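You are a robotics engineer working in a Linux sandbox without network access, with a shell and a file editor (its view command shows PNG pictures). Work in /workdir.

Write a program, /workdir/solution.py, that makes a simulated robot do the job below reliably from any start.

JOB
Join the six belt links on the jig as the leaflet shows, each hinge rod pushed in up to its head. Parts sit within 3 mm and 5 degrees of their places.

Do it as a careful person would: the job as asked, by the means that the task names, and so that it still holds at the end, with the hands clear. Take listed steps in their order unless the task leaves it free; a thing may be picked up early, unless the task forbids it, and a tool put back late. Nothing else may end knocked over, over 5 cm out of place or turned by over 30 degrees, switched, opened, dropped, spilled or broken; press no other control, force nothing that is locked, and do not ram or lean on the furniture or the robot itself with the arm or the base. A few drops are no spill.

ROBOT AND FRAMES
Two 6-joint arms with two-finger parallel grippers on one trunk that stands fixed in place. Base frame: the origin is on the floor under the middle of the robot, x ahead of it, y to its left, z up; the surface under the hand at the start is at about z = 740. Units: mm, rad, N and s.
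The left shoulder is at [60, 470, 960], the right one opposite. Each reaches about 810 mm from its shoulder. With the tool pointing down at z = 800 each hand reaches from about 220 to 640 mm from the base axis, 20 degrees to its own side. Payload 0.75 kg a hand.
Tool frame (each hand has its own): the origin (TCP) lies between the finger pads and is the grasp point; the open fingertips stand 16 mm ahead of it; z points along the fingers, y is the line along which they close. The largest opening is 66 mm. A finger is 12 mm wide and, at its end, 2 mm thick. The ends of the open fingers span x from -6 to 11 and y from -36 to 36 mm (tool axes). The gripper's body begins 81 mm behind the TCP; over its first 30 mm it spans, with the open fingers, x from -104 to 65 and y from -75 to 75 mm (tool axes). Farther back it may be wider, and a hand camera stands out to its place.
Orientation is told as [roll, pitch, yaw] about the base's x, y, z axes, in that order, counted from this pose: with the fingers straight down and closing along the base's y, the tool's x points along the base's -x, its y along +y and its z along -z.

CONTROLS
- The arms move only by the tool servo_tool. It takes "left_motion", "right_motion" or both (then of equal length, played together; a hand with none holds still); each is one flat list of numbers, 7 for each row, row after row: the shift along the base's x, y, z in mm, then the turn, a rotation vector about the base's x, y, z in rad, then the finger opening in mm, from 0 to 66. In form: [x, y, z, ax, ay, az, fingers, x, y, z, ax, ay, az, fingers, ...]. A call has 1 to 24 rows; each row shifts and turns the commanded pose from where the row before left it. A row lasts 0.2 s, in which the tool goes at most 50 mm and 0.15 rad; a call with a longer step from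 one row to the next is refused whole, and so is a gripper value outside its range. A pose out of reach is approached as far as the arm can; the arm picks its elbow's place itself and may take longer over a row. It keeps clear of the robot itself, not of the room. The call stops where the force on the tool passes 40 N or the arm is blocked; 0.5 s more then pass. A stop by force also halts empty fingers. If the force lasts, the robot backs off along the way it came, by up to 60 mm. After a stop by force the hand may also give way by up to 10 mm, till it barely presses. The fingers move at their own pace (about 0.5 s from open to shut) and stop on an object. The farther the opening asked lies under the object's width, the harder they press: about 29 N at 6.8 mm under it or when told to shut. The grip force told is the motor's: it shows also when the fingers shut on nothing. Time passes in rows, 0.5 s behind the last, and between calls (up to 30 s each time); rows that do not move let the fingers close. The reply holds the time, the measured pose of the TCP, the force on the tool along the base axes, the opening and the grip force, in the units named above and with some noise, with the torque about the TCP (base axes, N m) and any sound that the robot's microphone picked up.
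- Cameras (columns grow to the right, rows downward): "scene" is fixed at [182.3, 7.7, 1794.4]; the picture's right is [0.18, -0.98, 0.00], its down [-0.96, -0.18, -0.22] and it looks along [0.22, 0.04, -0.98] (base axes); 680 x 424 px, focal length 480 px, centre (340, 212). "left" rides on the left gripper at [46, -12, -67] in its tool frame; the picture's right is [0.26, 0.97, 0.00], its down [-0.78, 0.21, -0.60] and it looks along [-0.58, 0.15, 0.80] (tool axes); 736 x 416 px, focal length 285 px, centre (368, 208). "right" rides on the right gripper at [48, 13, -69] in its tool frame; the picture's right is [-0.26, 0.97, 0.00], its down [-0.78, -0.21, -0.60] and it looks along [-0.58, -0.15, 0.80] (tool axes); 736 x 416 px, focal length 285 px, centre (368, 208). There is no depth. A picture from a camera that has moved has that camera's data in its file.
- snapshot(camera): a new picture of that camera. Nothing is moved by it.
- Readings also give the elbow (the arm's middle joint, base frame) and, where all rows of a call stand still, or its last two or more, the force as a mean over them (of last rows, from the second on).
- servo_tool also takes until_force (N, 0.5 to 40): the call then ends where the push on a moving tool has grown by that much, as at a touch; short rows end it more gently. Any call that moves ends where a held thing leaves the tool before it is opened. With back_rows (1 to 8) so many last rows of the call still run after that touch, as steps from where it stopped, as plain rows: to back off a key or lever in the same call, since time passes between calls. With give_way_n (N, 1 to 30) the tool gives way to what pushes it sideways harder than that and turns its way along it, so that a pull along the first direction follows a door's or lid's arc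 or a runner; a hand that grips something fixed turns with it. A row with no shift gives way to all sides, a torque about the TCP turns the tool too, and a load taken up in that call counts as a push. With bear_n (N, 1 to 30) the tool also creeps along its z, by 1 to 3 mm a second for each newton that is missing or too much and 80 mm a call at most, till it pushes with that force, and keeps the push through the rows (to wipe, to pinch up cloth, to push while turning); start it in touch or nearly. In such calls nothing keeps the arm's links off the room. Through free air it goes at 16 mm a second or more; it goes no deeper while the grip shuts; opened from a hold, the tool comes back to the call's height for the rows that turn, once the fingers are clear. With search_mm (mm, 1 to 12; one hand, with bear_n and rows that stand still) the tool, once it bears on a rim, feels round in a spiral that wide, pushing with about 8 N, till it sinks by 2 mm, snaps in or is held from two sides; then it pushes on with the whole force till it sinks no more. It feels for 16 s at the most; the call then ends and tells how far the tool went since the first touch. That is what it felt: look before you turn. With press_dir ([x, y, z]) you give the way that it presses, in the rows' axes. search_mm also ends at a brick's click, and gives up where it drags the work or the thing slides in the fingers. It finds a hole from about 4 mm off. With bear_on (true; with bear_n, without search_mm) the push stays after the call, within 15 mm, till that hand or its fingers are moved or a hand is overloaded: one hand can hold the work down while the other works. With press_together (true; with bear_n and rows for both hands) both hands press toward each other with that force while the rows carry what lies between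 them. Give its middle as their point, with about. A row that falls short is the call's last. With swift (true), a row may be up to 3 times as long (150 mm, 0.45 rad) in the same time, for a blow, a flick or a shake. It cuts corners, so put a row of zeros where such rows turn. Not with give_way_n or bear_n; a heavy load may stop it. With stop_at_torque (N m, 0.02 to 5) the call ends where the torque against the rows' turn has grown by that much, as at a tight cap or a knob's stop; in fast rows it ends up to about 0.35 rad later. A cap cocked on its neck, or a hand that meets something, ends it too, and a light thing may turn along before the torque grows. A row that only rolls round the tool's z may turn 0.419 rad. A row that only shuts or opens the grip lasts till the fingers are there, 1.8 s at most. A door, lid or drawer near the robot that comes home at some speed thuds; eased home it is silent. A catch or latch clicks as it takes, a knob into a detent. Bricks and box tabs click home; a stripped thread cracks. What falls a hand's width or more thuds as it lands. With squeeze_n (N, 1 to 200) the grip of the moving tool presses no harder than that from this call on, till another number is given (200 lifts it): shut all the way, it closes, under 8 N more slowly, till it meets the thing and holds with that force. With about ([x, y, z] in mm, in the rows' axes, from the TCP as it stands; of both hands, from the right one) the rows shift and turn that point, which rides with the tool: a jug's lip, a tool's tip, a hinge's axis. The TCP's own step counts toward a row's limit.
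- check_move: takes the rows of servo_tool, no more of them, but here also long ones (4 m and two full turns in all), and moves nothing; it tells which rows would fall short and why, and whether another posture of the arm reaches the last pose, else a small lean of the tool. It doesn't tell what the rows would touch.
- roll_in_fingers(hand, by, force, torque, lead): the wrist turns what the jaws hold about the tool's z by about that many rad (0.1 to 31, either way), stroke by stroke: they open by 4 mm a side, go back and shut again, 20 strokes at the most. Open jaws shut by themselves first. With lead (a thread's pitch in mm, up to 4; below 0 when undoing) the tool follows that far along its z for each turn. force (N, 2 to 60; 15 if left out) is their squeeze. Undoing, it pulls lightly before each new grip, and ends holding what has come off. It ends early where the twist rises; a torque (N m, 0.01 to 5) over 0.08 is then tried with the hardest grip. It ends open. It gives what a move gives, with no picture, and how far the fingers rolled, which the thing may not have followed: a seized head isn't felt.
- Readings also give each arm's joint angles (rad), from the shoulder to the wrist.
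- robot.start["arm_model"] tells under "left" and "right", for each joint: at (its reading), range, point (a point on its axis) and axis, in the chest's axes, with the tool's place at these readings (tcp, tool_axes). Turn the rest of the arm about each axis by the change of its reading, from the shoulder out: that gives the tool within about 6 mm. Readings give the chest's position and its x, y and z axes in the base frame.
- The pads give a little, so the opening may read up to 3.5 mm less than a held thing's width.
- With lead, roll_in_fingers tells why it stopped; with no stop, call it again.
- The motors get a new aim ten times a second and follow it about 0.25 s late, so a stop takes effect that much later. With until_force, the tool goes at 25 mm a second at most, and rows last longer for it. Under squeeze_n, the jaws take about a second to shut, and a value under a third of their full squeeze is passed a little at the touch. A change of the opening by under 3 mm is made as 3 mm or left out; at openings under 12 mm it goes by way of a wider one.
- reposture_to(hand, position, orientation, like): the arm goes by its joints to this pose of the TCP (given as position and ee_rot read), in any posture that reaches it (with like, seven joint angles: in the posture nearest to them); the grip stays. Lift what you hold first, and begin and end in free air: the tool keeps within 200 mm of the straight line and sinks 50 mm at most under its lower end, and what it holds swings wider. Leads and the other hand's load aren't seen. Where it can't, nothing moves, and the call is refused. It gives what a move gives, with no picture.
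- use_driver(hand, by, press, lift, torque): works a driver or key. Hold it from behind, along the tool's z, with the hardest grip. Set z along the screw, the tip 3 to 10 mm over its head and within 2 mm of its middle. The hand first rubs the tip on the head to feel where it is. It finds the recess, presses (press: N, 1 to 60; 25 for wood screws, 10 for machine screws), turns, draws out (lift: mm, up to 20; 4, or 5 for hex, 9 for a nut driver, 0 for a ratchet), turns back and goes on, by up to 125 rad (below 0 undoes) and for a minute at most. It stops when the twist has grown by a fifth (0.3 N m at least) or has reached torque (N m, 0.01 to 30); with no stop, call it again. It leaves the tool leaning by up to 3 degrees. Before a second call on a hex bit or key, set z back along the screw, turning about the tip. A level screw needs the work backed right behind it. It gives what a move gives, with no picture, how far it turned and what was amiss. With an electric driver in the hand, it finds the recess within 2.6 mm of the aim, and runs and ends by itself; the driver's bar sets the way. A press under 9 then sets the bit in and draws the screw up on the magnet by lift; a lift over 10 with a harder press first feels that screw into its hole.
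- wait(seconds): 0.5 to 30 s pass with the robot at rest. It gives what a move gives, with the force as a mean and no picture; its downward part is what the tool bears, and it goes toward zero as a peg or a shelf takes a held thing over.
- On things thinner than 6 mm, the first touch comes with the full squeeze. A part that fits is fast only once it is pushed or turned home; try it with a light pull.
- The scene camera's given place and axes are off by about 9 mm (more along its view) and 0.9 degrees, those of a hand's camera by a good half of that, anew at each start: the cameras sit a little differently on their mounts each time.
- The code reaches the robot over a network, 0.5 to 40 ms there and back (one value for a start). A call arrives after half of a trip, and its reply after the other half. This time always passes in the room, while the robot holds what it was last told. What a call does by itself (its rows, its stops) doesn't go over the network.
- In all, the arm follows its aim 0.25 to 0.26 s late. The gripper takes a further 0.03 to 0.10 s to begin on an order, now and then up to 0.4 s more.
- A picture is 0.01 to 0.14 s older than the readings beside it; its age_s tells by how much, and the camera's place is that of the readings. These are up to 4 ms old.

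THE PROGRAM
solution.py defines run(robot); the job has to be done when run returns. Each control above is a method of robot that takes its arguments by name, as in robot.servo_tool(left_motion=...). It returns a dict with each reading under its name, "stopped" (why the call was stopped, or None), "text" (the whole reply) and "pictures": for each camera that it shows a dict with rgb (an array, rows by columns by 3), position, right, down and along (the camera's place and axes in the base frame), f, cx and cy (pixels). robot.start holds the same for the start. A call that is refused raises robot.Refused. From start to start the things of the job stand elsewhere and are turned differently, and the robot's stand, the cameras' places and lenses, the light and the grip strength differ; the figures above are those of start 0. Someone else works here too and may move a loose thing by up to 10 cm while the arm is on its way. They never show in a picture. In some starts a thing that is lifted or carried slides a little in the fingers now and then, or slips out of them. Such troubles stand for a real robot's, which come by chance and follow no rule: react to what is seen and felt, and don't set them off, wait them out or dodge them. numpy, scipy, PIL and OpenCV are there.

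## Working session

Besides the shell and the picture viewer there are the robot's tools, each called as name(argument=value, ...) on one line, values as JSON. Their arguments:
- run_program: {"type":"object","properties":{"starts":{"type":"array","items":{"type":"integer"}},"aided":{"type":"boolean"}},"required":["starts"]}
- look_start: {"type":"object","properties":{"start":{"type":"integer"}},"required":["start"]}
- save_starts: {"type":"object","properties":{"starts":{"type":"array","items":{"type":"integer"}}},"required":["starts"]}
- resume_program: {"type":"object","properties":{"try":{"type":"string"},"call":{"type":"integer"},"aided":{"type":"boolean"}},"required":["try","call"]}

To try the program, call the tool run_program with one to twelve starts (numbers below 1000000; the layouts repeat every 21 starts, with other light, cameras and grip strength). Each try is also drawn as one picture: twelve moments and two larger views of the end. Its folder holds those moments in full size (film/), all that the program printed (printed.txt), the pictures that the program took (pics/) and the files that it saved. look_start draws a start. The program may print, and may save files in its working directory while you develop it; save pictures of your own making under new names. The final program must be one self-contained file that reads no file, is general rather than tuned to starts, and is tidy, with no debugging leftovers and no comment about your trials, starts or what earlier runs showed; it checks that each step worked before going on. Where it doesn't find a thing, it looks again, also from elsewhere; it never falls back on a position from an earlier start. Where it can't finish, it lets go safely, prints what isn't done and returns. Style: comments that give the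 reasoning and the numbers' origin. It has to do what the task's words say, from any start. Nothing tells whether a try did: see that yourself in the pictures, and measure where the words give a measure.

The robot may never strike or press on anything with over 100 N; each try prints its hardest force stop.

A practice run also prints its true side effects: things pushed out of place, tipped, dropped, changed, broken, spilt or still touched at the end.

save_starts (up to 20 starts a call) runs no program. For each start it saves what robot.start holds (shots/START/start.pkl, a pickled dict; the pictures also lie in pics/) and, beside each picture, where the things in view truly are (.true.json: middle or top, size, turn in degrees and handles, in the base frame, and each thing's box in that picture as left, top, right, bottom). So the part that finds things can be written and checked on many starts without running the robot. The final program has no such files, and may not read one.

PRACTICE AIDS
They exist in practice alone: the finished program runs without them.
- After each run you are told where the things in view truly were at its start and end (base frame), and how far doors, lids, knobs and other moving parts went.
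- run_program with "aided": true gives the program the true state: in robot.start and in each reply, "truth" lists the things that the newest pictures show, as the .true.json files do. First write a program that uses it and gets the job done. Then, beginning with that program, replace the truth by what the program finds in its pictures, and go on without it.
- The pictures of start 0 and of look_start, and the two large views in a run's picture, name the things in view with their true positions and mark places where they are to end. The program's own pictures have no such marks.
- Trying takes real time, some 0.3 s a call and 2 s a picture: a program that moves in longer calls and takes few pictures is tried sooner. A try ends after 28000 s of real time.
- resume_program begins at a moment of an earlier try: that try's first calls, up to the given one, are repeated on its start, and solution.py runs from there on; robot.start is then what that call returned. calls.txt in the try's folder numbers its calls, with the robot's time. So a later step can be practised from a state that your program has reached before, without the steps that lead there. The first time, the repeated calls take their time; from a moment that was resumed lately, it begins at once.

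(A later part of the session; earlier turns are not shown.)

```bash
cd /workdir; cat src/70_plan.py src/85_rods.py
```

```text
# ---------------------------------------------------------------- planning a link's moves

HALF_TURN = pose(R=rot("z", np.pi))
LEANS = np.radians([0, 10, 20, 28, 35, 41, 46])     # at 58 degrees the camera nears the table
HOVER = 55.0                    # from here the hand's camera shows most of a link
OPENING = 22.0                  # fits between a link's knuckles, and between two ribs


class Hold:
    """How a tool grips a part: its pose in the part's frame, and the width gripped."""

    def __init__(self, tip, direction, lean, thickness, cost, roll=0.0, turn=0.0):
        R = leaning(direction, lean)
        # tip is where the fingertips' lower corner goes; their middle is 5 mm from it.
        self.T = pose(np.array(tip) + UP * 5 * np.sin(lean) - R @ FINGER_TIP, R)
        # A tool may come in rolled about its x or turned over the table; the part then tilts
        # or turns to it as the fingers shut.
        self.before = (pose(tip, rot("z", turn)) @ inv(pose(tip)) @ self.T
                       @ pose((0, 0, 11), rot("x", roll)) @ pose((0, 0, -11)))
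        self.square = not (roll or turn)
        self.thickness, self.cost = thickness, cost + abs(lean - 0.45)
        self.openings = (OPENING, thickness + 8) if self.square else (OPENING + 6,)


# The tips stay 4 mm over the body, or 17 mm under a tall rib's top; the rib's middle is best.
RIB_GRIP = {colour: max(BODY_Z + 4, top - 17) for colour, top in RIB_TOP.items()}
RIB_HOLDS = {colour: [Hold((0, y, z), np.pi / 2, lean, 4.4, abs(y - 5) / 30)
                      for lean in LEANS for y in (-26, -14, 0, 8, 17, 27)]
             for colour, z in RIB_GRIP.items()}
# For a far or hemmed-in link; it is only taken to another spot in these four ways.
TURNING_HOLDS = {colour: [Hold((0, y, z), np.pi / 2, lean, 4.4, 1.5 + 3 * abs(turn) + abs(y) / 30,
                               turn=turn)
                          for turn in (-0.5, -0.25, 0.25, 0.5) for y in (-24, 0, 24)
                          for lean in LEANS[1:-1]]
                 for colour, z in RIB_GRIP.items()}
KNUCKLE_HOLDS = [Hold((-27, y, 3), 0, lean, 12.2, 2 + abs(y) / 40)
                 for lean in LEANS[:-1] for y in KNUCKLES]
STRETCHING_HOLDS = {
    colour: [Hold((0, -30, z), np.pi / 2, lean, 4.4, 2.5 + 3 * abs(turn), turn=turn)
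             for lean in np.radians([46, 52, 58]) for turn in (-0.6, -0.3, 0, 0.3, 0.6)]
    + [Hold((-28, y, 4), 0, lean, 12.2, 3) for lean in np.radians([46, 52]) for y in KNUCKLES]
    for colour, z in RIB_GRIP.items()}
TILTING_HOLDS = [Hold((0, y, RIB_TOP["white"] - 15), np.pi / 2, lean, 4.4,
                      2 + 4 * abs(roll) + abs(y) / 30, roll)
                 for roll in (-0.6, -0.5, -0.35, 0.35, 0.5, 0.6) for y in (-27, -15, 0, 15, 27)
                 for lean in (0.1, 0.4)]
# For a link that has fallen over: by a knuckle from the side, or by the rib from its end, with
# the camera over or under it. It is let go at a slant, well short of the 78 degrees or more at
# which it would balance on a row of knuckles, and drops upright.
RIGHTING_HOLDS = {
    colour: [Hold((x, y, z - 5 * np.sin(lean)), direction + turn, lean, thickness, 1)
             for x, y, z, direction, thickness in [(-20.5, y, HINGE_Z, 0, 12.2) for y in KNUCKLES]
             + [(0, -29, top - 6, np.pi / 2, 4.4)]
             for angle in np.radians(range(60, 121 if x else 91, 15))
             for turn, lean in ((0, angle), (np.pi, -angle))]
    for colour, top in RIB_TOP.items()}
SLANTS = [("x", 0), ("x", 0.35), ("x", -0.35), ("y", 0.5), ("y", -0.5), ("x", 0.7), ("x", -0.7),
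          ("y", 0.8), ("y", -0.8), ("y", 1.05), ("y", -1.05)]

# By the head, 3 mm behind its shoulder: deep, or with the fingertips 1 mm over the table.
# An upright hand meets the links' ribs before the rod is home, which costs a second move.
ROD_HOLDS = [Hold((0, -3 - 5 * np.cos(lean), z), np.pi / 2, lean, 2 * HEAD_RADIUS,
                  cost + 0.4 * (lean < 0.3))
             for lean in LEANS[:-1] for z, cost in ((-5 - 5 * np.sin(lean), 0), (-4.5, 0.5 + lean))]
# For a rod that has fallen so that its head can't be had; it is only taken to another spot.
SHAFT_HOLDS = [Hold((0, y, -3), direction, lean, 5.5, 3) for y in (15, 32, 50)
               for direction in (np.pi / 2, -np.pi / 2) for lean in (0, 0.35)]
# Shut fingers behind the head; leaning by over 20 degrees, they touch it with their very tips.
ROD_PUSHES = [Hold((0, -HEAD - 5 * np.cos(lean), -2 - 10 * np.sin(lean)), np.pi / 2, lean, 0, 0)
              for lean in LEANS[2:]]
THREADED = 50.0                 # so far in, a rod lies in four knuckles and holds by itself


def holds_of(thing):
    colour = thing.shape.colour
    if thing.shape is ROD:
        return ROD_HOLDS + SHAFT_HOLDS
    return (RIB_HOLDS[colour] + TURNING_HOLDS[colour] + KNUCKLE_HOLDS + STRETCHING_HOLDS[colour]
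            + TILTING_HOLDS * (colour == "white") + RIGHTING_HOLDS[colour] * thing.askew)


def tightness(room):
    """What it costs to have only so many mm of room; the hand is placed to about 2 mm."""
    return np.inf if room < 3 else max(12 - room, 0) / 3


class Pick:
    """A way to take a part: arm and hold, opening, way in, and the slide before the lift."""

    def __init__(self, arm, thing, tool, hold, cost):
        self.arm, self.thing, self.tool, self.hold, self.cost = arm, thing, tool, hold, cost
        self.width = self.way = self.slide = None


class Planner:
    """Chooses arms and holds. The arms are short, so many parts go by a free spot first."""

    def __init__(self, room):
        self.room = room
        self.failed = []        # tool poses of picks that went wrong
        self.set_aside = []     # links as they were to be set on the table

    def grudge(self, tool):
        return 2 * sum(norm(step(tool, T) / np.repeat((12, 0.1), 3)) < 1 for T in self.failed)

    def rough_picks(self, thing):
        """Picks within reach, the cheapest first, not yet checked for room."""
        picks, holds = [], holds_of(thing)
        turns = [np.eye(4)] if thing.shape is ROD else [np.eye(4), HALF_TURN]
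        for arm, turn in itertools.product(self.room.arms, turns):
            tools = thing.T @ turn @ np.array([hold.before for hold in holds])
            strains = np.maximum(arm.strain(tools), arm.strain(pose(UP * 25) @ tools))
            picks += [Pick(arm, thing, tool, hold, hold.cost + strain + self.grudge(tool))
                      for tool, hold, strain in zip(tools, holds, strains) if np.isfinite(strain)]
        return sorted(picks, key=lambda pick: pick.cost)

    def work_out(self, pick, things):
        """Finds a pick's opening, way in and way out; returns what its tightness costs."""
        arm, tool, best = pick.arm, pick.tool, -np.inf
        ways = (tool[:3, 2], -UP) if pick.thing.askew else (-UP, tool[:3, 2])
        for width, way in itertools.product(pick.hold.openings, ways):
            if best >= 12 or np.isinf(arm.strain(shifted(tool, -HOVER * way), spare=0.5)):
                continue
            room = np.inf
            for back in (0, 12, 24, 40, HOVER):
                if room >= 3:
                    T = shifted(tool, -back * way)
                    room = min(room, self.room.room_for(arm, T, width, things))
            if room > best + 1:
                best, pick.width, pick.way = room, width, way
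        pick.slide = self.way_out(pick, things) if best >= 3 else None
        return np.inf if pick.slide is None else tightness(best) + norm(pick.slide) / 30

    def way_out(self, pick, things):
        """The shortest slide over the table after which the part can be lifted freely."""
        load = Thing(pick.thing.shape, inv(pick.hold.T))

        def room(T):
            return self.room.room_for(pick.arm, T, pick.hold.thickness, things, load)

        start = room(pick.tool)
        if start < 1 and not pick.hold.square:
            return None         # it has no room to come round
        slides = [length * rot("z", heading(self.room.jig.T) + k * np.pi / 4)[:, 0]
                  for length in (10, 20, 32, 46) for k in (0, 4, 1, 3, 5, 7, 2, 6)]
        for slide in [np.zeros(3)] + slides:
            out = shifted(pick.tool, slide + 3 * UP)
            rise = between(out, shifted(out, 60 * UP), 5)
            # A part that touches others only has to gain room as it rises.
            needs = np.full(5, 8) if slide.any() else np.minimum(start + 6 * np.arange(1, 6), 5)
            if (np.isfinite(pick.arm.strain([out] + rise, spare=0.5)).all()
                    and all(room(T) > need for T, need in zip(rise, needs))
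                    and all(room(T) > min(start, 4) - 1 for T in between(pick.tool, out, 3))):
                return slide
        return None

    def picks(self, thing, things=None, most=None):
        """Picks that fit and are nearly as good as the best, the cheapest first."""
        things = self.room.things(thing) if things is None else things
        found = []
        for pick in self.rough_picks(thing):
            if found and pick.cost > min(p.cost for p in found) + 3 or len(found) == most:
                break
            pick.cost += self.work_out(pick, things)
            if np.isfinite(pick.cost):
                found.append(pick)
        return sorted(found, key=lambda pick: pick.cost)

    def setting(self, arm, tool, things):
        """What it costs to bring the tool straight down to this pose and to open it there."""
        poses = [shifted(tool, UP * up) for up in (0, 20, HOVER)]
        cost = arm.strain(poses).max()
        for T in poses:
            if np.isfinite(cost):
                cost += tightness(self.room.room_for(arm, T, OPENING, things)) / 2
        return cost

    def spots(self, things):
        """Places (x, y) on the table, well inside its edges and clear of all things."""
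        grid = (slice(None, None, 12),) * 2
        points = PLAN[grid][self.room.table[grid] > 70]
        points = points[np.linalg.norm(points - self.room.jig.T[:2, 3], axis=1) < 450]
        return [p for p in points
                if clearance(np.array([(*p, TABLE + 10), (*p, TABLE + 40)]), things, 50) > 45]

    def places_for(self, arm, tool, load, things):
        """Where a hand that comes from a pose can set down its load, the easiest first."""
        slants = [pose((0, 0, TABLE - (load.shape.skin @ rot(*slant)[2]).min()), rot(*slant))
                  for slant in SLANTS]
        if load.shape is ROD:       # where the fingers reach under it, it drops the last few mm
            T = lying(0, 0, np.pi / 2)
            slants = [shifted(T, max(-arm.tip_height(T @ inv(load.T)), 0) * UP)]
        slants = [T for T in slants if arm.tip_height(T @ inv(load.T)) > -4
                  and apply(T @ inv(load.T), BODY_SKIN)[:, 2].min() > TABLE + 15]
        spots = np.array([flat(*p, 0, a) for p in self.spots(things)
                          for a in np.arange(12) * np.pi / 6])
        for slant in slants:
            tools = pose(5 * UP) @ spots @ slant @ inv(load.T)
            costs = (arm.strain(tools) + np.abs(arm.solve(tools)[0] - arm.solve(tool)[0]).max(1)
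                     + np.linalg.norm(tools[:, :2, 3] - tool[:2, 3], axis=1) / 100)
            for k in np.argsort(costs)[:min(np.isfinite(costs).sum(), 300)]:
                if (clearance(apply(spots[k] @ slant, load.shape.skin), things) > 20
                        and self.setting(arm, tools[k], things) < 4):
                    yield spots[k] @ slant

    def rescue(self, thing):
        """(cost, pick, place) for a part that lies askew: it is first set on the table."""
        for pick in self.picks(thing):
            load = Thing(thing.shape, inv(pick.hold.T))
            for place in self.places_for(pick.arm, pick.tool, load, self.room.things(thing)):
                return pick.cost, pick, place
        return np.inf, None, None

    def by_a_spot(self, picks, goal, onward, things, places):
        """The best (cost, pick, place) from which a part can go on to goal in one move.

        onward lists (cost, arm, hold) for that move; places are the poses to choose from.
        """
        def serves(arm, hold):
            return len(places) and arm.tip_height(places[0] @ hold.T) > 0

        picks = [pick for pick in picks if serves(pick.arm, pick.hold)]
        onward = [way for way in onward if serves(*way[1:])]
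        if not picks or not onward:
            return np.inf, None, None
        thing = picks[0].thing
        turned = np.array([places] if thing.shape is ROD else [places, places @ HALF_TURN])
        there = np.array([pick.cost + pick.arm.strain(places @ pick.hold.T) for pick in picks])
        back = np.array([cost + arm.strain(turned @ hold.T).min(0) for cost, arm, hold in onward])
        detour = sum(np.linalg.norm(places[:, :2, 3] - T[:2, 3], axis=1) for T in (thing.T, goal))
        least = there.min(0) + back.min(0) + detour / 150
        best = (np.inf, None, None)
        for k in np.argsort(least):
            if least[k] >= best[0] - 0.3:
                break
            free = clearance(apply(places[k], thing.shape.skin), things)
            if free < 15:
                continue
            first, pick = min(((picks[j].cost + self.setting(
                picks[j].arm, places[k] @ picks[j].hold.T, things), picks[j])
                for j in np.argsort(there[:, k])[:3]), key=lambda f: f[0])
            second = min(onward[j][0] + self.setting(onward[j][1], T @ onward[j][2].T, things)
                         for j in np.argsort(back[:, k])[:3] for T in turned[:, k])
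            cost = first + second + detour[k] / 150 + max(30 - free, 0) / 15
            best = (cost, pick, places[k]) if cost < best[0] else best
        return best

    def seated(self, slot):
        return Thing(LINKS[BELT[slot]], self.room.jig.T @ SLOTS[slot])

    def to_come(self, slot):
        """The links that will be set on the jig before this slot's."""
        return [self.seated(k) for k in range(len(self.room.belt), slot)]

    def link_move(self, link, slot, direct):
        """(cost, pick, place) of the best next move of a link; no place means its slot."""
        holds, seat = RIB_HOLDS[link.shape.colour], self.room.jig.T @ SLOTS[slot]
        things = self.room.things(link) + self.to_come(slot)
        seats = [(hold.cost + self.setting(arm, seat @ hold.T, things), arm, hold)
                 for arm in self.room.arms for hold in holds]
        seats = [s for s in seats if np.isfinite(s[0])]
        picks = self.picks(link)
        moves = [(pick.cost + cost + norm(step(link.T, seat)[:2]) / 150, pick, None)
                 for pick in picks for cost, arm, hold in seats
                 if direct and arm is pick.arm and hold is pick.hold]
        # A second grasp is worth as much as a tight or a far-stretched first one.
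        if picks and seats and min([m[0] for m in moves], default=np.inf) > 6:
            things = self.room.things(link) + self.to_come(len(BELT) - 1)
            places = np.array([flat(*p, TABLE, a) for p in self.spots(things)
                               for a in np.arange(16) * np.pi / 8])
            cost, pick, place = self.by_a_spot(picks, seat, seats, things, places)
            moves.append((cost + 3, pick, place))
        return min(moves, key=lambda m: m[0], default=(np.inf, None, None))

    def urgency(self, link):
        """How much a link should go before the others; 0 if it can wait.

        One that lies askew may lie on another part or on the jig. One that lies near the jig
        may be hard to get once the belt has grown.
        """
        if link.askew:
            return 100.0
        if (clearance(link.T[None, :3, 3], [self.room.jig], 150) >= 150
                or any(map(link.is_at, self.set_aside))):
            return 0.0
        last = max(k for k, colour in enumerate(BELT) if colour == link.shape.colour)
        fixed = self.room.things(*self.room.loose)
        now, then = (min([pick.cost for pick in self.picks(link, things, most=6)], default=10)
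                     for things in (fixed, fixed + self.to_come(last)))
        return then if then > max(now + 0.5, 2.5) else 0.0

    def next_link_move(self):
        """(pick, place) of the next move: a link for the next slot, or one that can't wait."""
        room, slot = self.room, len(self.room.belt)
        links = room.lying_about(*(LINKS[colour] for colour in BELT[slot:]))
        wanted = room.lying_about(LINKS[BELT[slot]])

        def move(link):
            own = BELT.index(link.shape.colour, slot)
            return self.rescue(link) if link.askew else self.link_move(link, own, own == slot)

        def in_the_way(link):
            return any(self.picks(other, room.things(other, link), most=1) for other in wanted)

        urgent = {link: self.urgency(link) for link in links}
        groups = [[link] for link in sorted(filter(urgent.get, links), key=urgent.get)[::-1]]
        for group in groups + [wanted, filter(in_the_way, set(links) - set(wanted))]:
            cost, pick, place = min(map(move, group), key=lambda m: m[0], default=(np.inf,) * 3)
            if np.isfinite(cost):
                self.set_aside += [] if place is None else [Thing(pick.thing.shape, place)]
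                return pick, place
        return None, None

# ---------------------------------------------------------------- rods

POINT = np.array([0.0, SHAFT, 0.0])


def drawn_out(home, back):
    return home @ pose((0, -back, 0))


def post_watcher(room, planner, arm, home, way):
    """Brings the other hand's camera to the mouth of a hinge, clear of this hand's way."""
    watcher = room.other(arm)
    busy = [(GRIPPER, T) for T in way] + fingers(way[0], OPENING) + room.hand_parts(arm)
    for T in planner.lookouts(watcher, apply(home, (0, -25, 0)), busy)[:4]:
        if room.try_to_travel(watcher, T, OPEN) and room.sight_jig(watcher):
            return
    raise Mishap("the hinge can't be watched")


def check_rod_in_hand(room, arm, loose=1.0):
    """Measures the held rod with both cameras; its own sees it only between the fingers."""
    own = room.view(arm)
    room.sight_jig(arm, own, (0.7, 0.003))
    views = [room.view(room.other(arm)), own]
    if not room.sight_jig(room.other(arm), views[0], (1, 0.005)):
        raise Mishap("the belt has been disturbed")
    held = arm.tool @ arm.load.T
    for wider in (loose, 3):
        # Between the pads it can slide and tip, but hardly turn aside.
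        fit = Fit(views, [(ROD, held)], held @ pose((0, -HEAD / 2, 0)),
                  wider * np.array((0.7, 2.5, 1.5, 0.04, 1e-6, 0.012)), search=3)
        if fit.score > 0.5 and fit.count > 30:
            arm.load.T = inv(arm.tool) @ fit.move @ held
            return
    raise Mishap("the rod isn't in the fingers")


def start_rod(room, arm, home, aside):
    """Lines the rod up and puts its point into the first knuckle; tells whether it went in.

    The point finds the countersunk hole from 2.7 mm off. Its place is least sure along the
    watcher's line of sight, so that is the way in which it is aimed so many mm aside.
    """
    def tool(back):
        return drawn_out(home, back) @ inv(arm.load.T)

    watcher = room.other(arm)
    sight = apply(inv(home), (watcher.tool @ watcher.mount)[:3, 3]) * (1, 0, 1)
    home = home @ pose(aside * sight / norm(sight))
    for tolerance in (1.5, 0.7, 0.7, 0.7, 0.7):
        arm.approach(tool(SHAFT + 6), home[:3, 1], tolerance, apply(arm.load.T, POINT))
        check_rod_in_hand(room, arm)
        off = offset(drawn_out(home, 6), arm.tool @ arm.load.T @ pose(POINT))
        if norm(off[[0, 2]]) < 1 and norm(off[[3, 5]]) < 0.025:
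            break
    arm.go([tool(SHAFT - 9)], pace=3)
    check_rod_in_hand(room, arm)
    off = offset(home, arm.tool @ arm.load.T @ pose(POINT))
    if off[1] > 5 and norm(off[[0, 2]]) < 3:
        return True
    arm.go([shifted(arm.true_pose(arm.goal), -30 * home[:3, 1])], pace=6)
    return False


def thread(room, planner, arm, hinge, home):
    """Puts the held rod into a hinge, as far as the hand can take it, and lets go."""
    def tool(back):
        return drawn_out(home, back) @ inv(arm.load.T)

    # On the hinge's axis the fingers hide most of the belt from their camera; not so higher up.
    for back, up in ((30, 40), (50, 70), (70, 110)):
        if room.try_to_travel(arm, arm.raised(tool(SHAFT + back), up)) and room.sight_jig(arm):
            break
    room.travel(arm, tool(SHAFT + 30))
    arm.allow_for_lag()
    post_watcher(room, planner, arm, home, [tool(back) for back in (SHAFT + 30, 60, 0)])
    check_rod_in_hand(room, arm, loose=2)
    if not any(start_rod(room, arm, home, aside) for aside in (0, 0, 2, -2)):
        raise Mishap("the rod doesn't go into its hinge")
    room.hinged[hinge] = rod = Thing(ROD, drawn_out(home, SHAFT - 9))
    try:
        for back in (SHAFT - 22, SHAFT - 36, SHAFT - THREADED, 20, 8, 0):
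            if back < SHAFT - THREADED and (np.isinf(arm.strain(tool(back - 4), spare=0.3))
                                            or room.room_for(arm, tool(back), arm.opening,
                                                             room.things(rod)) < 0.5):
                break
            # The soft joints make 3 mm too far a push of some 5 N on the head.
            arm.go([tool(back or -3)], pace=3)
            rod.T = drawn_out(home, back)
            if norm(arm.miss(tool(back), arm.load.T[:3, 3])) > 5:
                break
    finally:
        arm.grip(OPENING)
        arm.load = None
        arm.go([shifted(arm.true_pose(arm.goal), -30 * home[:3, 1] + 10 * UP)], pace=8)
    check_hinge(room, room.other(arm), hinge)


def check_hinge(room, watcher, hinge):
    """Notes whether a rod is in this hinge, and how far it stands out."""
    home = room.jig.T @ HINGES[hinge]
    view = room.view(watcher, room.hinged[hinge])
    if not room.sight_jig(watcher, view, (1, 0.005)):
        raise Mishap("the belt has been disturbed")
    best = (0, None)
    for back in range(0, 80, 13):
        T = drawn_out(home, back)
        fit = Fit([view], [(ROD, T)], T @ pose((0, back, 0)), (0.5, 6, 0.5, 0.03, 1e-6, 0.03), 1)
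        head = apply(fit.move @ T, [(0, y, 0) for y in (-15, -9, -3)])
        # A part of the shaft fits anywhere, so the more of the rod is explained, the better.
        if view.share_of("orange", head) > 0.4 and fit.support > best[0]:
            best = (fit.support, fit.move @ T)
    if best[1] is None:
        room.lost.append(room.hinged.pop(hinge))
        raise Mishap("the rod has fallen out of its hinge")
    room.hinged[hinge].T = best[1]
    if offset(home, best[1])[1] > -1.2:
        room.closed.add(hinge)


def push_home(room, planner, hinge):
    """Pushes a rod that stands out with the shut fingertips, and looks at it again."""
    rod = room.hinged[hinge]
    back = max(-offset(room.jig.T @ HINGES[hinge], rod.T)[1], 0)
    runs = planner.runs(hinge, ROD_PUSHES, (back + 35, 0), 0, [rod])
    if not runs:
        raise Mishap("no hand reaches the rod's head")
    _, arm, hold, home = runs[0]
    way = [drawn_out(home, b) @ hold.T for b in (back + 35, back, 0)]
    room.travel(arm, arm.raised(way[0], 40), 0)
    if not room.sight_jig(arm):
        raise Mishap("the belt doesn't show from before it")
    post_watcher(room, planner, arm, home, way)
    check_hinge(room, room.other(arm), hinge)
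    if hinge in room.closed:
        return
    back = max(-offset(home, rod.T)[1], 0)
    room.travel(arm, drawn_out(home, back + 35) @ hold.T)
    arm.allow_for_lag()
    arm.approach(drawn_out(home, back + 8) @ hold.T, home[:3, 1], 1.2)
    arm.go([drawn_out(home, -5) @ hold.T], pace=3)
    rod.T = home
    arm.go([drawn_out(home, 35) @ hold.T], pace=8, width=0)
    check_hinge(room, room.other(arm), hinge)


def move_a_rod(room, planner):
    hinge = min(set(range(len(HINGES))) - room.closed)
    if hinge in room.hinged:
        return push_home(room, planner, hinge)
    pick, home, place = planner.next_rod_move(hinge)
    if pick is None:
        raise Mishap("no rod is to be had")
    planner.failed.append(pick.tool)
    take(room, pick)
    planner.failed.pop()
    if place is None:
        thread(room, planner, pick.arm, hinge, home)
    else:
        set_on_table(room, planner, pick.arm, place)
```

```bash
cd /workdir; grep "MISHAP\|TAKE\|SURVEY\|END\|STOP" runs/031_start224/log.txt | cut -c1-220 | head -60; cat dev/hooks.py; cat dev/resume_work.py; cat /tmp/b.py
```

```text
[12|30] SURVEY belt 0 hinged [] links [('b', 413, 497), ('b', 669, 527), ('b', 296, 574), ('y', 521, 295), ('w', 305, 361), ('w', 363, 127)] rods 5 spotted 0
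[27|73] SURVEY belt 0 hinged [] links [('b', 413, 497), ('b', 669, 527), ('b', 296, 574), ('y', 521, 295), ('w', 305, 361), ('w', 363, 127)] rods 5 spotted 0
[42|118] SURVEY belt 0 hinged [] links [('b', 413, 497), ('b', 669, 527), ('b', 296, 574), ('y', 521, 295), ('w', 305, 361), ('w', 363, 127)] rods 5 spotted 0
[42|118] TAKE blue left cost 0.1 at [412.8 497.1 740. ] lean 28 tip [ 0.   8.  20.3] w 22.0 slide [0. 0. 0.] way [-0. -0. -1.]
[106|230] MISHAP the link doesn't go down onto its teeth ['run', 'run', 'work', 'move_a_link', 'seat_link']
[120|259] SURVEY belt 0 hinged [] links [('b', 669, 527), ('b', 365, 230), ('b', 296, 574), ('y', 521, 295), ('w', 305, 361), ('w', 363, 127)] rods 5 spotted 0
[120|259] TAKE blue left cost 0.1 at [364.6 230.4 740. ] lean 28 tip [ 0.   8.  20.3] w 22.0 slide [0. 0. 0.] way [-0. -0. -1.]
[139|300] MISHAP the left arm stopped: the held thing left the tool ['move_a_link', 'seat_link', 'travel', 'try_to_travel', 'go']
[146|316] SURVEY belt 0 hinged [] links [('b', 669, 527), ('b', 362, 234), ('b', 296, 574), ('y', 521, 295), ('w', 305, 361), ('w', 363, 127)] rods 5 spotted 0
[154|348] TAKE blue left cost 0.1 at [362.4 235.7 740. ] lean 28 tip [ 0.   8.  20.3] w 22.0 slide [0. 0. 0.] way [-0. -0. -1.]
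[196|433] SURVEY belt 1 hinged [] links [('b', 669, 527), ('b', 296, 574), ('y', 521, 295), ('w', 305, 361), ('w', 363, 127)] rods 5 spotted 0
[196|433] TAKE white left cost 0.1 at [362.7 126.8 740. ] lean 28 tip [ 0.   8.  35.3] w 22.0 slide [0. 0. 0.] way [-0. -0. -1.]
[236|518] SURVEY belt 2 hinged [] links [('b', 669, 527), ('b', 296, 574), ('y', 521, 295), ('w', 305, 361)] rods 5 spotted 0
[236|518] TAKE blue left cost 0.4 at [668.8 527.  740. ] lean 35 tip [ 0.   0.  20.9] w 22.0 slide [0. 0. 0.] way [-0. -0. -1.]
[270|586] STOPPED stopped in row 10 (left hand): the held thing left the tool; the commanded pose is now the measured one
[270|586] MISHAP the left arm stopped: stopped in row 10 (left hand): the held thing left the tool; the commanded pose is now the measured one ['<genexpr>', 'lower_into_slot', '_app', 'approach', 'go']
[277|605] SURVEY belt 2 hinged [] links [('b', 296, 574), ('y', 521, 295), ('w', 305, 361)] rods 5 spotted 0
[293|667] TAKE blue left cost 0.7 at [296.3 574.3 740. ] lean 0 tip [ 0.  0. 18.] w 22.0 slide [0. 0. 0.] way [-0. -0. -1.]
[323|732] STOPPED stopped in row 10 (left hand): the force on the tool passed its limit at 46 N (the readings are from after the stop); the commanded pose is now the measured one
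[323|732] MISHAP the left arm stopped: stopped in row 10 (left hand): the force on the tool passed its limit at 46 N (the readings are from after the stop); the commanded pose is now the measured one ['<genexpr>', 'lower
[339|767] SURVEY belt 2 hinged [] links [('b', 341, -8), ('y', 521, 295), ('w', 305, 361)] rods 5 spotted 0
[355|829] TAKE blue left cost 0.1 at [341.4  -7.9 740. ] lean 28 tip [ 0.   8.  20.3] w 22.0 slide [0. 0. 0.] way [-0. -0. -1.]
[389|900] STOPPED stopped in row 10 (left hand): the force on the tool passed its limit at 40 N (the readings are from after the stop); the commanded pose is now the measured one
[389|900] MISHAP the left arm stopped: stopped in row 10 (left hand): the force on the tool passed its limit at 40 N (the readings are from after the stop); the commanded pose is now the measured one ['<genexpr>', 'lower
[404|932] SURVEY belt 2 hinged [] links [('b', 365, 44), ('y', 521, 295), ('w', 305, 361)] rods 5 spotted 0
[420|994] TAKE blue left cost 0.1 at [365.2  43.8 740. ] lean 28 tip [ 0.   8.  20.3] w 22.0 slide [0. 0. 0.] way [-0. -0. -1.]
[453|1064] STOPPED stopped in row 10 (left hand): the force on the tool passed its limit at 40 N (the readings are from after the stop); the commanded pose is now the measured one
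[453|1064] MISHAP the left arm stopped: stopped in row 10 (left hand): the force on the tool passed its limit at 40 N (the readings are from after the stop); the commanded pose is now the measured one ['<genexpr>', 'lowe
[468|1097] SURVEY belt 2 hinged [] links [('b', 365, 138), ('y', 521, 295), ('w', 305, 361)] rods 5 spotted 0
[484|1160] TAKE blue left cost 0.1 at [364.9 137.6 740. ] lean 28 tip [ 0.   8.  20.3] w 22.0 slide [0. 0. 0.] way [-0. -0. -1.]
[518|1232] STOPPED stopped in row 10 (left hand): the force on the tool passed its limit at 40 N (the readings are from after the stop); the commanded pose is now the measured one
[518|1232] MISHAP the left arm stopped: stopped in row 10 (left hand): the force on the tool passed its limit at 40 N (the readings are from after the stop); the commanded pose is now the measured one ['<genexpr>', 'lowe
[534|1265] SURVEY belt 2 hinged [] links [('b', 364, 92), ('y', 521, 295), ('w', 305, 361)] rods 5 spotted 0
[550|1349] TAKE blue left cost 0.1 at [364.4  92.2 740. ] lean 28 tip [ 0.   8.  20.3] w 22.0 slide [0. 0. 0.] way [-0. -0. -1.]
[581|1422] STOPPED stopped in row 10 (left hand): the force on the tool passed its limit at 40 N (the readings are from after the stop); the commanded pose is now the measured one
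[581|1422] MISHAP the left arm stopped: stopped in row 10 (left hand): the force on the tool passed its limit at 40 N (the readings are from after the stop); the commanded pose is now the measured one ['<genexpr>', 'lowe
[588|1433] STOPPED stopped in row 8 (left hand): the held thing left the tool; the commanded pose is now the measured one
[588|1433] MISHAP the left arm stopped: stopped in row 8 (left hand): the held thing left the tool; the commanded pose is now the measured one ['free_the_hands', 'set_on_table', '_app', 'approach', 'go']
[596|1453] SURVEY belt 2 hinged [] links [('b', 364, -6), ('y', 521, 295), ('w', 305, 361)] rods 5 spotted 0
[605|1497] MISHAP the left arm stopped: out of reach ['check_lost', 'look_for', 'look_at', 'try_to_travel', 'go']
[612|1512] SURVEY belt 2 hinged [] links [('b', 364, -6), ('y', 521, 295), ('w', 305, 361)] rods 5 spotted 0
[634|1613] TAKE blue left cost 0.1 at [364.1  -6.7 740. ] lean 28 tip [ 0.   8.  20.3] w 22.0 slide [0. 0. 0.] way [-0. -0. -1.]
[655|1664] STOPPED stopped in row 4 (left hand): the held thing left the tool; the commanded pose is now the measured one
[655|1664] MISHAP the left arm stopped: stopped in row 4 (left hand): the held thing left the tool; the commanded pose is now the measured one ['move_a_link', 'seat_link', 'travel', 'try_to_travel', 'go']
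[662|1682] SURVEY belt 2 hinged [] links [('b', 387, -2), ('y', 521, 295), ('w', 305, 361)] rods 5 spotted 0
[694|1807] TAKE blue ASKEW left cost 0.1 at [385.9  -5.1 762.4] lean 60 tip [ 0.   8.  20.3] w 22.0 slide [0. 0. 0.] way [ 0.8 -0.4 -0.5]
[726|1881] END real 2623 cpu 336 pics 117


# ================= development hooks
import pickle as _pk, time as _time, sys as _sys, os as _os, traceback as _tb
from PIL import Image as _Im, ImageDraw as _ID
np.set_printoptions(precision=1, suppress=True, linewidth=200)
_D = dict(n=0, calls=0, t=0.0, truth={}, room=None, fits=0, pic=0)
_LOG = open('log.txt', 'w')
def _log(*a): print(f"[{_D['calls']}|{_D['t']:.0f}]", *a, flush=True, file=_LOG)
def _f6(x): return f"{np.round(x[:3],1)}{np.round(np.degrees(x[3:]),1)}"
class _Robot:
    def __init__(s, r): s.r = r; s.start = r.start; s.Refused = r.Refused
    def __getattr__(s, k):
        def f(**kw):
            rep = getattr(s.r, k)(**kw); _D['calls'] += 1; _D['t'] = rep.get('t', _D['t'])
            if k == 'snapshot': _D['pic'] += 1
            for x in rep.get('truth') or []: _D['truth'][x['name']] = x
            _D['last_truth'] = rep.get('truth') or _D.get('last_truth')
            if rep.get('stopped'): _log('STOPPED', rep['stopped'])
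            if 'out of reach' in rep['text'] or 'sound' in rep['text'].lower() and 'sound: none' not in rep['text'].lower():
                _log('TEXT', [l for l in rep['text'].split('\n') if 'reach' in l or 'ound' in l])
            return rep
        return f
def _overlay(view, parts, name, text):
    P, T = view.outline(parts); s = 2
    im = _Im.fromarray(view.rgb.astype('u1')).resize(tuple(int(v) for v in view.size * s), _Im.BICUBIC); d = _ID.Draw(im)
    if len(P):
        uv = view.project(P)[0]; gap, st = view.nearest_edges(uv, view.normals(P, T), 2)
        for p, e, w in zip((uv + .5) * s, gap, st): d.rectangle([p[0] - 1, p[1] - 1, p[0], p[1]], fill='cyan' if w < view.faint else 'lime' if abs(e) < .8 else 'red')
    im = im.rotate(180); _ID.Draw(im).text((2, 2), text, fill='magenta'); im.save(name, quality=88)
_fit0 = Fit.__init__
def _fit(s, views, parts, pivot, sigma, search=0):
    _fit0(s, views, parts, pivot, sigma, search)
    who = _sys._getframe(1).f_code.co_name
    if who in ('settle', 'find_stray'): return
    _D['fits'] += 1
    text = f"fit{_D['fits']} {who} sc {s.score:.2f} n {s.count} mv {_f6(offset(pivot, s.move @ pivot))}"
    _log('   ', text)
    for k, v in enumerate(views):
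        _overlay(v, [(sh, s.move @ T) for sh, T in parts], f"f{_D['fits']:03d}{'abc'[k]}.jpg", text)
    if SAVE_FITS:
        def name(sh): return next((k for k, v in _SH.items() if v is sh), None)
        _pk.dump(dict(who=who, views=[(v.rgb.astype('u1'), v.f, v.centre, v.camera, [(name(a), b) for a, b in v.screens]) for v in views],
                      parts=[(name(a), b) for a, b in parts], pivot=pivot, sigma=sigma, search=search, move=s.move), open(f"f{_D['fits']:03d}.pkl", 'wb'))
Fit.__init__ = _fit
_SH = dict(JIG=JIG, ROD=ROD, LEAFLET=LEAFLET, REST=REST, GRIPPER=GRIPPER, **LINKS, **{f'F{k}': v for k, v in FINGERS.items()}, **{f'S{k}': v for k, v in FINGER_SHADES.items()})
SAVE_FITS = True
_tk0 = Arm.take
def _tk(s, reply): _tk0(s, reply); s.force = np.array(reply[s.hand + '_wrist_force'])
Arm.take = _tk
_app0 = Arm.approach
def _app(s, T, way, tolerance, point=FINGER_TIP, *a, **k):
    c = _D['calls']; ok = _app0(s, T, way, tolerance, point, *a, **k)
    _log(f"    approach {s.hand} ok={ok} n={_D['calls']-c} miss {s.miss(T, point)} turn {np.degrees(step(s.tool, T)[3:])} lag {s.lag*1000} F {s.force}")
    return ok
Arm.approach = _app
_grip0 = Arm.grip
def _grip(s, width, *a, **k):
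    m = s.miss(s.true_pose(s.goal), FINGER_TIP); _grip0(s, width, *a, **k); _log(f"    grip {s.hand} {width} -> {s.opening} miss before {m} F {s.force}")
Arm.grip = _grip
class _P(_pk.Pickler):
    def persistent_id(s, o):
        if isinstance(o, _Robot): return 'robot'
        if isinstance(o, Shape): return next(k for k, v in _SH.items() if v is o)
def _save(room, tag):
    def d(o):
        if isinstance(o, Thing): return ('T', next(k for k, v in _SH.items() if v is o.shape), o.T, o.askew, id(o))
        if isinstance(o, Arm): return ('A', {k: d(v) for k, v in vars(o).items() if k != 'robot'})
        if isinstance(o, list): return [d(v) for v in o]
        if isinstance(o, dict): return {k: d(v) for k, v in o.items()}
        return o
    _pk.dump({k: d(v) for k, v in vars(room).items() if k not in ('robot', 'scene')}, open(f"state_{_D['calls']}.pkl", 'wb'))
def _load(robot, path):
    memo = {}
    def u(o):
        if isinstance(o, tuple) and isinstance(o[0], str) and o[0] == 'T': return Thing(_SH[o[1]], o[2]) if len(o) == 3 else memo.setdefault(o[4], Thing(_SH[o[1]], o[2], o[3]))
        if isinstance(o, tuple) and isinstance(o[0], str) and o[0] == 'A':
            a = Arm.__new__(Arm); vars(a).update({k: u(v) for k, v in o[1].items()}); a.robot = robot; return a
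        if isinstance(o, list): return [u(v) for v in o]
        if isinstance(o, dict): return {k: u(v) for k, v in o.items()}
        return o
    room = Room.__new__(Room); vars(room).update(u(_pk.loads(path) if isinstance(path, bytes) else _pk.load(open(path, 'rb')))); room.robot = robot
    vars(room).setdefault('searches', {s.colour: 0 for s in PARTS})
    if 'links' in vars(room): room.loose = vars(room).pop('links') + vars(room).pop('rods'); room.spotted = []; room.ghosts = []; room.lost = []
    return room
_sur0 = Room.survey
def _sur(s, *a, **k):
    r = _sur0(s, *a, **k); _D['room'] = s; _save(s, '')
    _log('SURVEY belt', len(s.belt), 'hinged', list(s.hinged), 'links', [(l.shape.colour[0], *l.T[:2, 3].round().astype(int).tolist()) for l in s.lying_about(*LINKS.values())], 'rods', len(s.lying_about(ROD)), 'spotted', len(s.spotted))
    return r
Room.survey = _sur
_take0 = take
def take(room, p, *a, **k):
    _log(f"TAKE {p.thing.shape.colour}{' ASKEW' * p.thing.askew} {p.arm.hand} cost {p.cost:.1f} at {p.thing.T[:3,3]} lean {np.degrees(np.arccos(np.clip(-p.tool[2,2],-1,1))):.0f} tip {apply(p.hold.T,FINGER_TIP)} w {p.width} slide {p.slide} way {p.way}")
    return _take0(room, p, *a, **k)
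_learn0 = Arm.learn
def _learn(s, true):
    _learn0(s, true); _log(f"      learn {s.hand} n={len(s.sightings)} off {s.offsets*1000} shift {s.shift} local {_f6(s.local)}")
Arm.learn = _learn
_mis0 = Mishap.__init__
def _mis(s, *a): _mis0(s, *a); _D['room'] and _save(_D['room'], ''); _log('MISHAP', *a, [f.name for f in _tb.extract_stack()[-6:-1]])
Mishap.__init__ = _mis
_fs0 = find_stray
def find_stray(views, shape, starts, alike, **k):
    starts = list(starts); t0 = _time.process_time(); r = _fs0(views, shape, starts, alike, **k); _D['fits'] += 1; view = views[0]
    text = f"fit{_D['fits']} strays {shape.colour} views {len(views)} starts {len(starts)} cpu {_time.process_time()-t0:.0f} " + ' '.join(f"{t.T[:3,3]} tilt {np.degrees(np.arccos(np.clip(t.T[2,2],-1,1))):.0f} hd {np.degrees(heading(t.T)):.0f}" for t in r)
    _log('   ', text); _overlay(view, [tuple(t) for t in r] or [(shape, pose())], f"f{_D['fits']:03d}a.jpg", text)
    def name(sh): return next((k for k, v in _SH.items() if v is sh), None)
    _pk.dump(dict(who='strays', views=[(v.rgb.astype('u1'), v.f, v.centre, v.camera, [(name(a), b) for a, b in v.screens]) for v in views], parts=[(name(shape), T) for T in starts], shape=name(shape), alike=[t.T for t in alike], k=k), open(f"f{_D['fits']:03d}.pkl", 'wb'))
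    return r
_run0 = run
def run(robot):
    t = _time.time(); r = _Robot(robot)
    try: globals().get('dev_run', _run0)(r)
    finally: _log('END real', round(_time.time() - t), 'cpu', round(_time.process_time()), 'pics', _D['pic'])
class _Enough(Exception): pass
def dev_run(robot):
    global move_a_rod, move_a_link
    room = _load(robot, STATE_PATH); planner = Planner(room); _D['room'] = room
    def counted(f):
        def g(*a):
            f(*a)
            if len(room.belt) + len(room.closed) >= UNTIL: raise _Enough
        return g
    move_a_rod, move_a_link = counted(move_a_rod), counted(move_a_link)
    try: work(room, planner)
    except _Enough: room.park(*room.arms)
    print('belt', len(room.belt), 'closed', room.closed)
import sys; sys.path.insert(0,'dev')
from dbg import *
room=load_state('runs/031_start224/state_323.pkl'); P=Planner(room)
for a in room.arms: a.load=None
print([(t.shape.colour,t.T[:3,3].round(),t.askew) for t in room.loose], len(room.spotted), len(room.ghosts), len(room.lost))
print(room.jig.T@SLOTS[2])
for t in room.loose:
    if t.askew:
        print(offset(room.jig.T@SLOTS[2],t.T))
        things=room.things(t)
        rp=P.rough_picks(t); print(len(rp))
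        for p in rp[:8]:
            print(p.arm.hand,p.cost,P.work_out(p,things),p.width,p.slide, room.room_for(p.arm,p.tool,22,things), room.room_for(p.arm,p.tool,4.4,things,Thing(t.shape,inv(p.hold.T))))
        print(P.rescue(t))
        p=rp[0]; load=Thing(t.shape,inv(p.hold.T)); out=shifted(p.tool,3*UP)
        print([round(room.room_for(p.arm,T,4.4,things,load),2) for T in [p.tool]+between(p.tool,out,3)+between(out,shifted(out,60*UP),5)])
        for o in things: print(o.shape.colour, [round(clearance(apply(shifted(t.T,h*UP),t.shape.skin),[o]),1) for h in (0,1,2,3,15,27,39)]) if clearance(apply(t.T,t.shape.skin),[o])<20 else None
```

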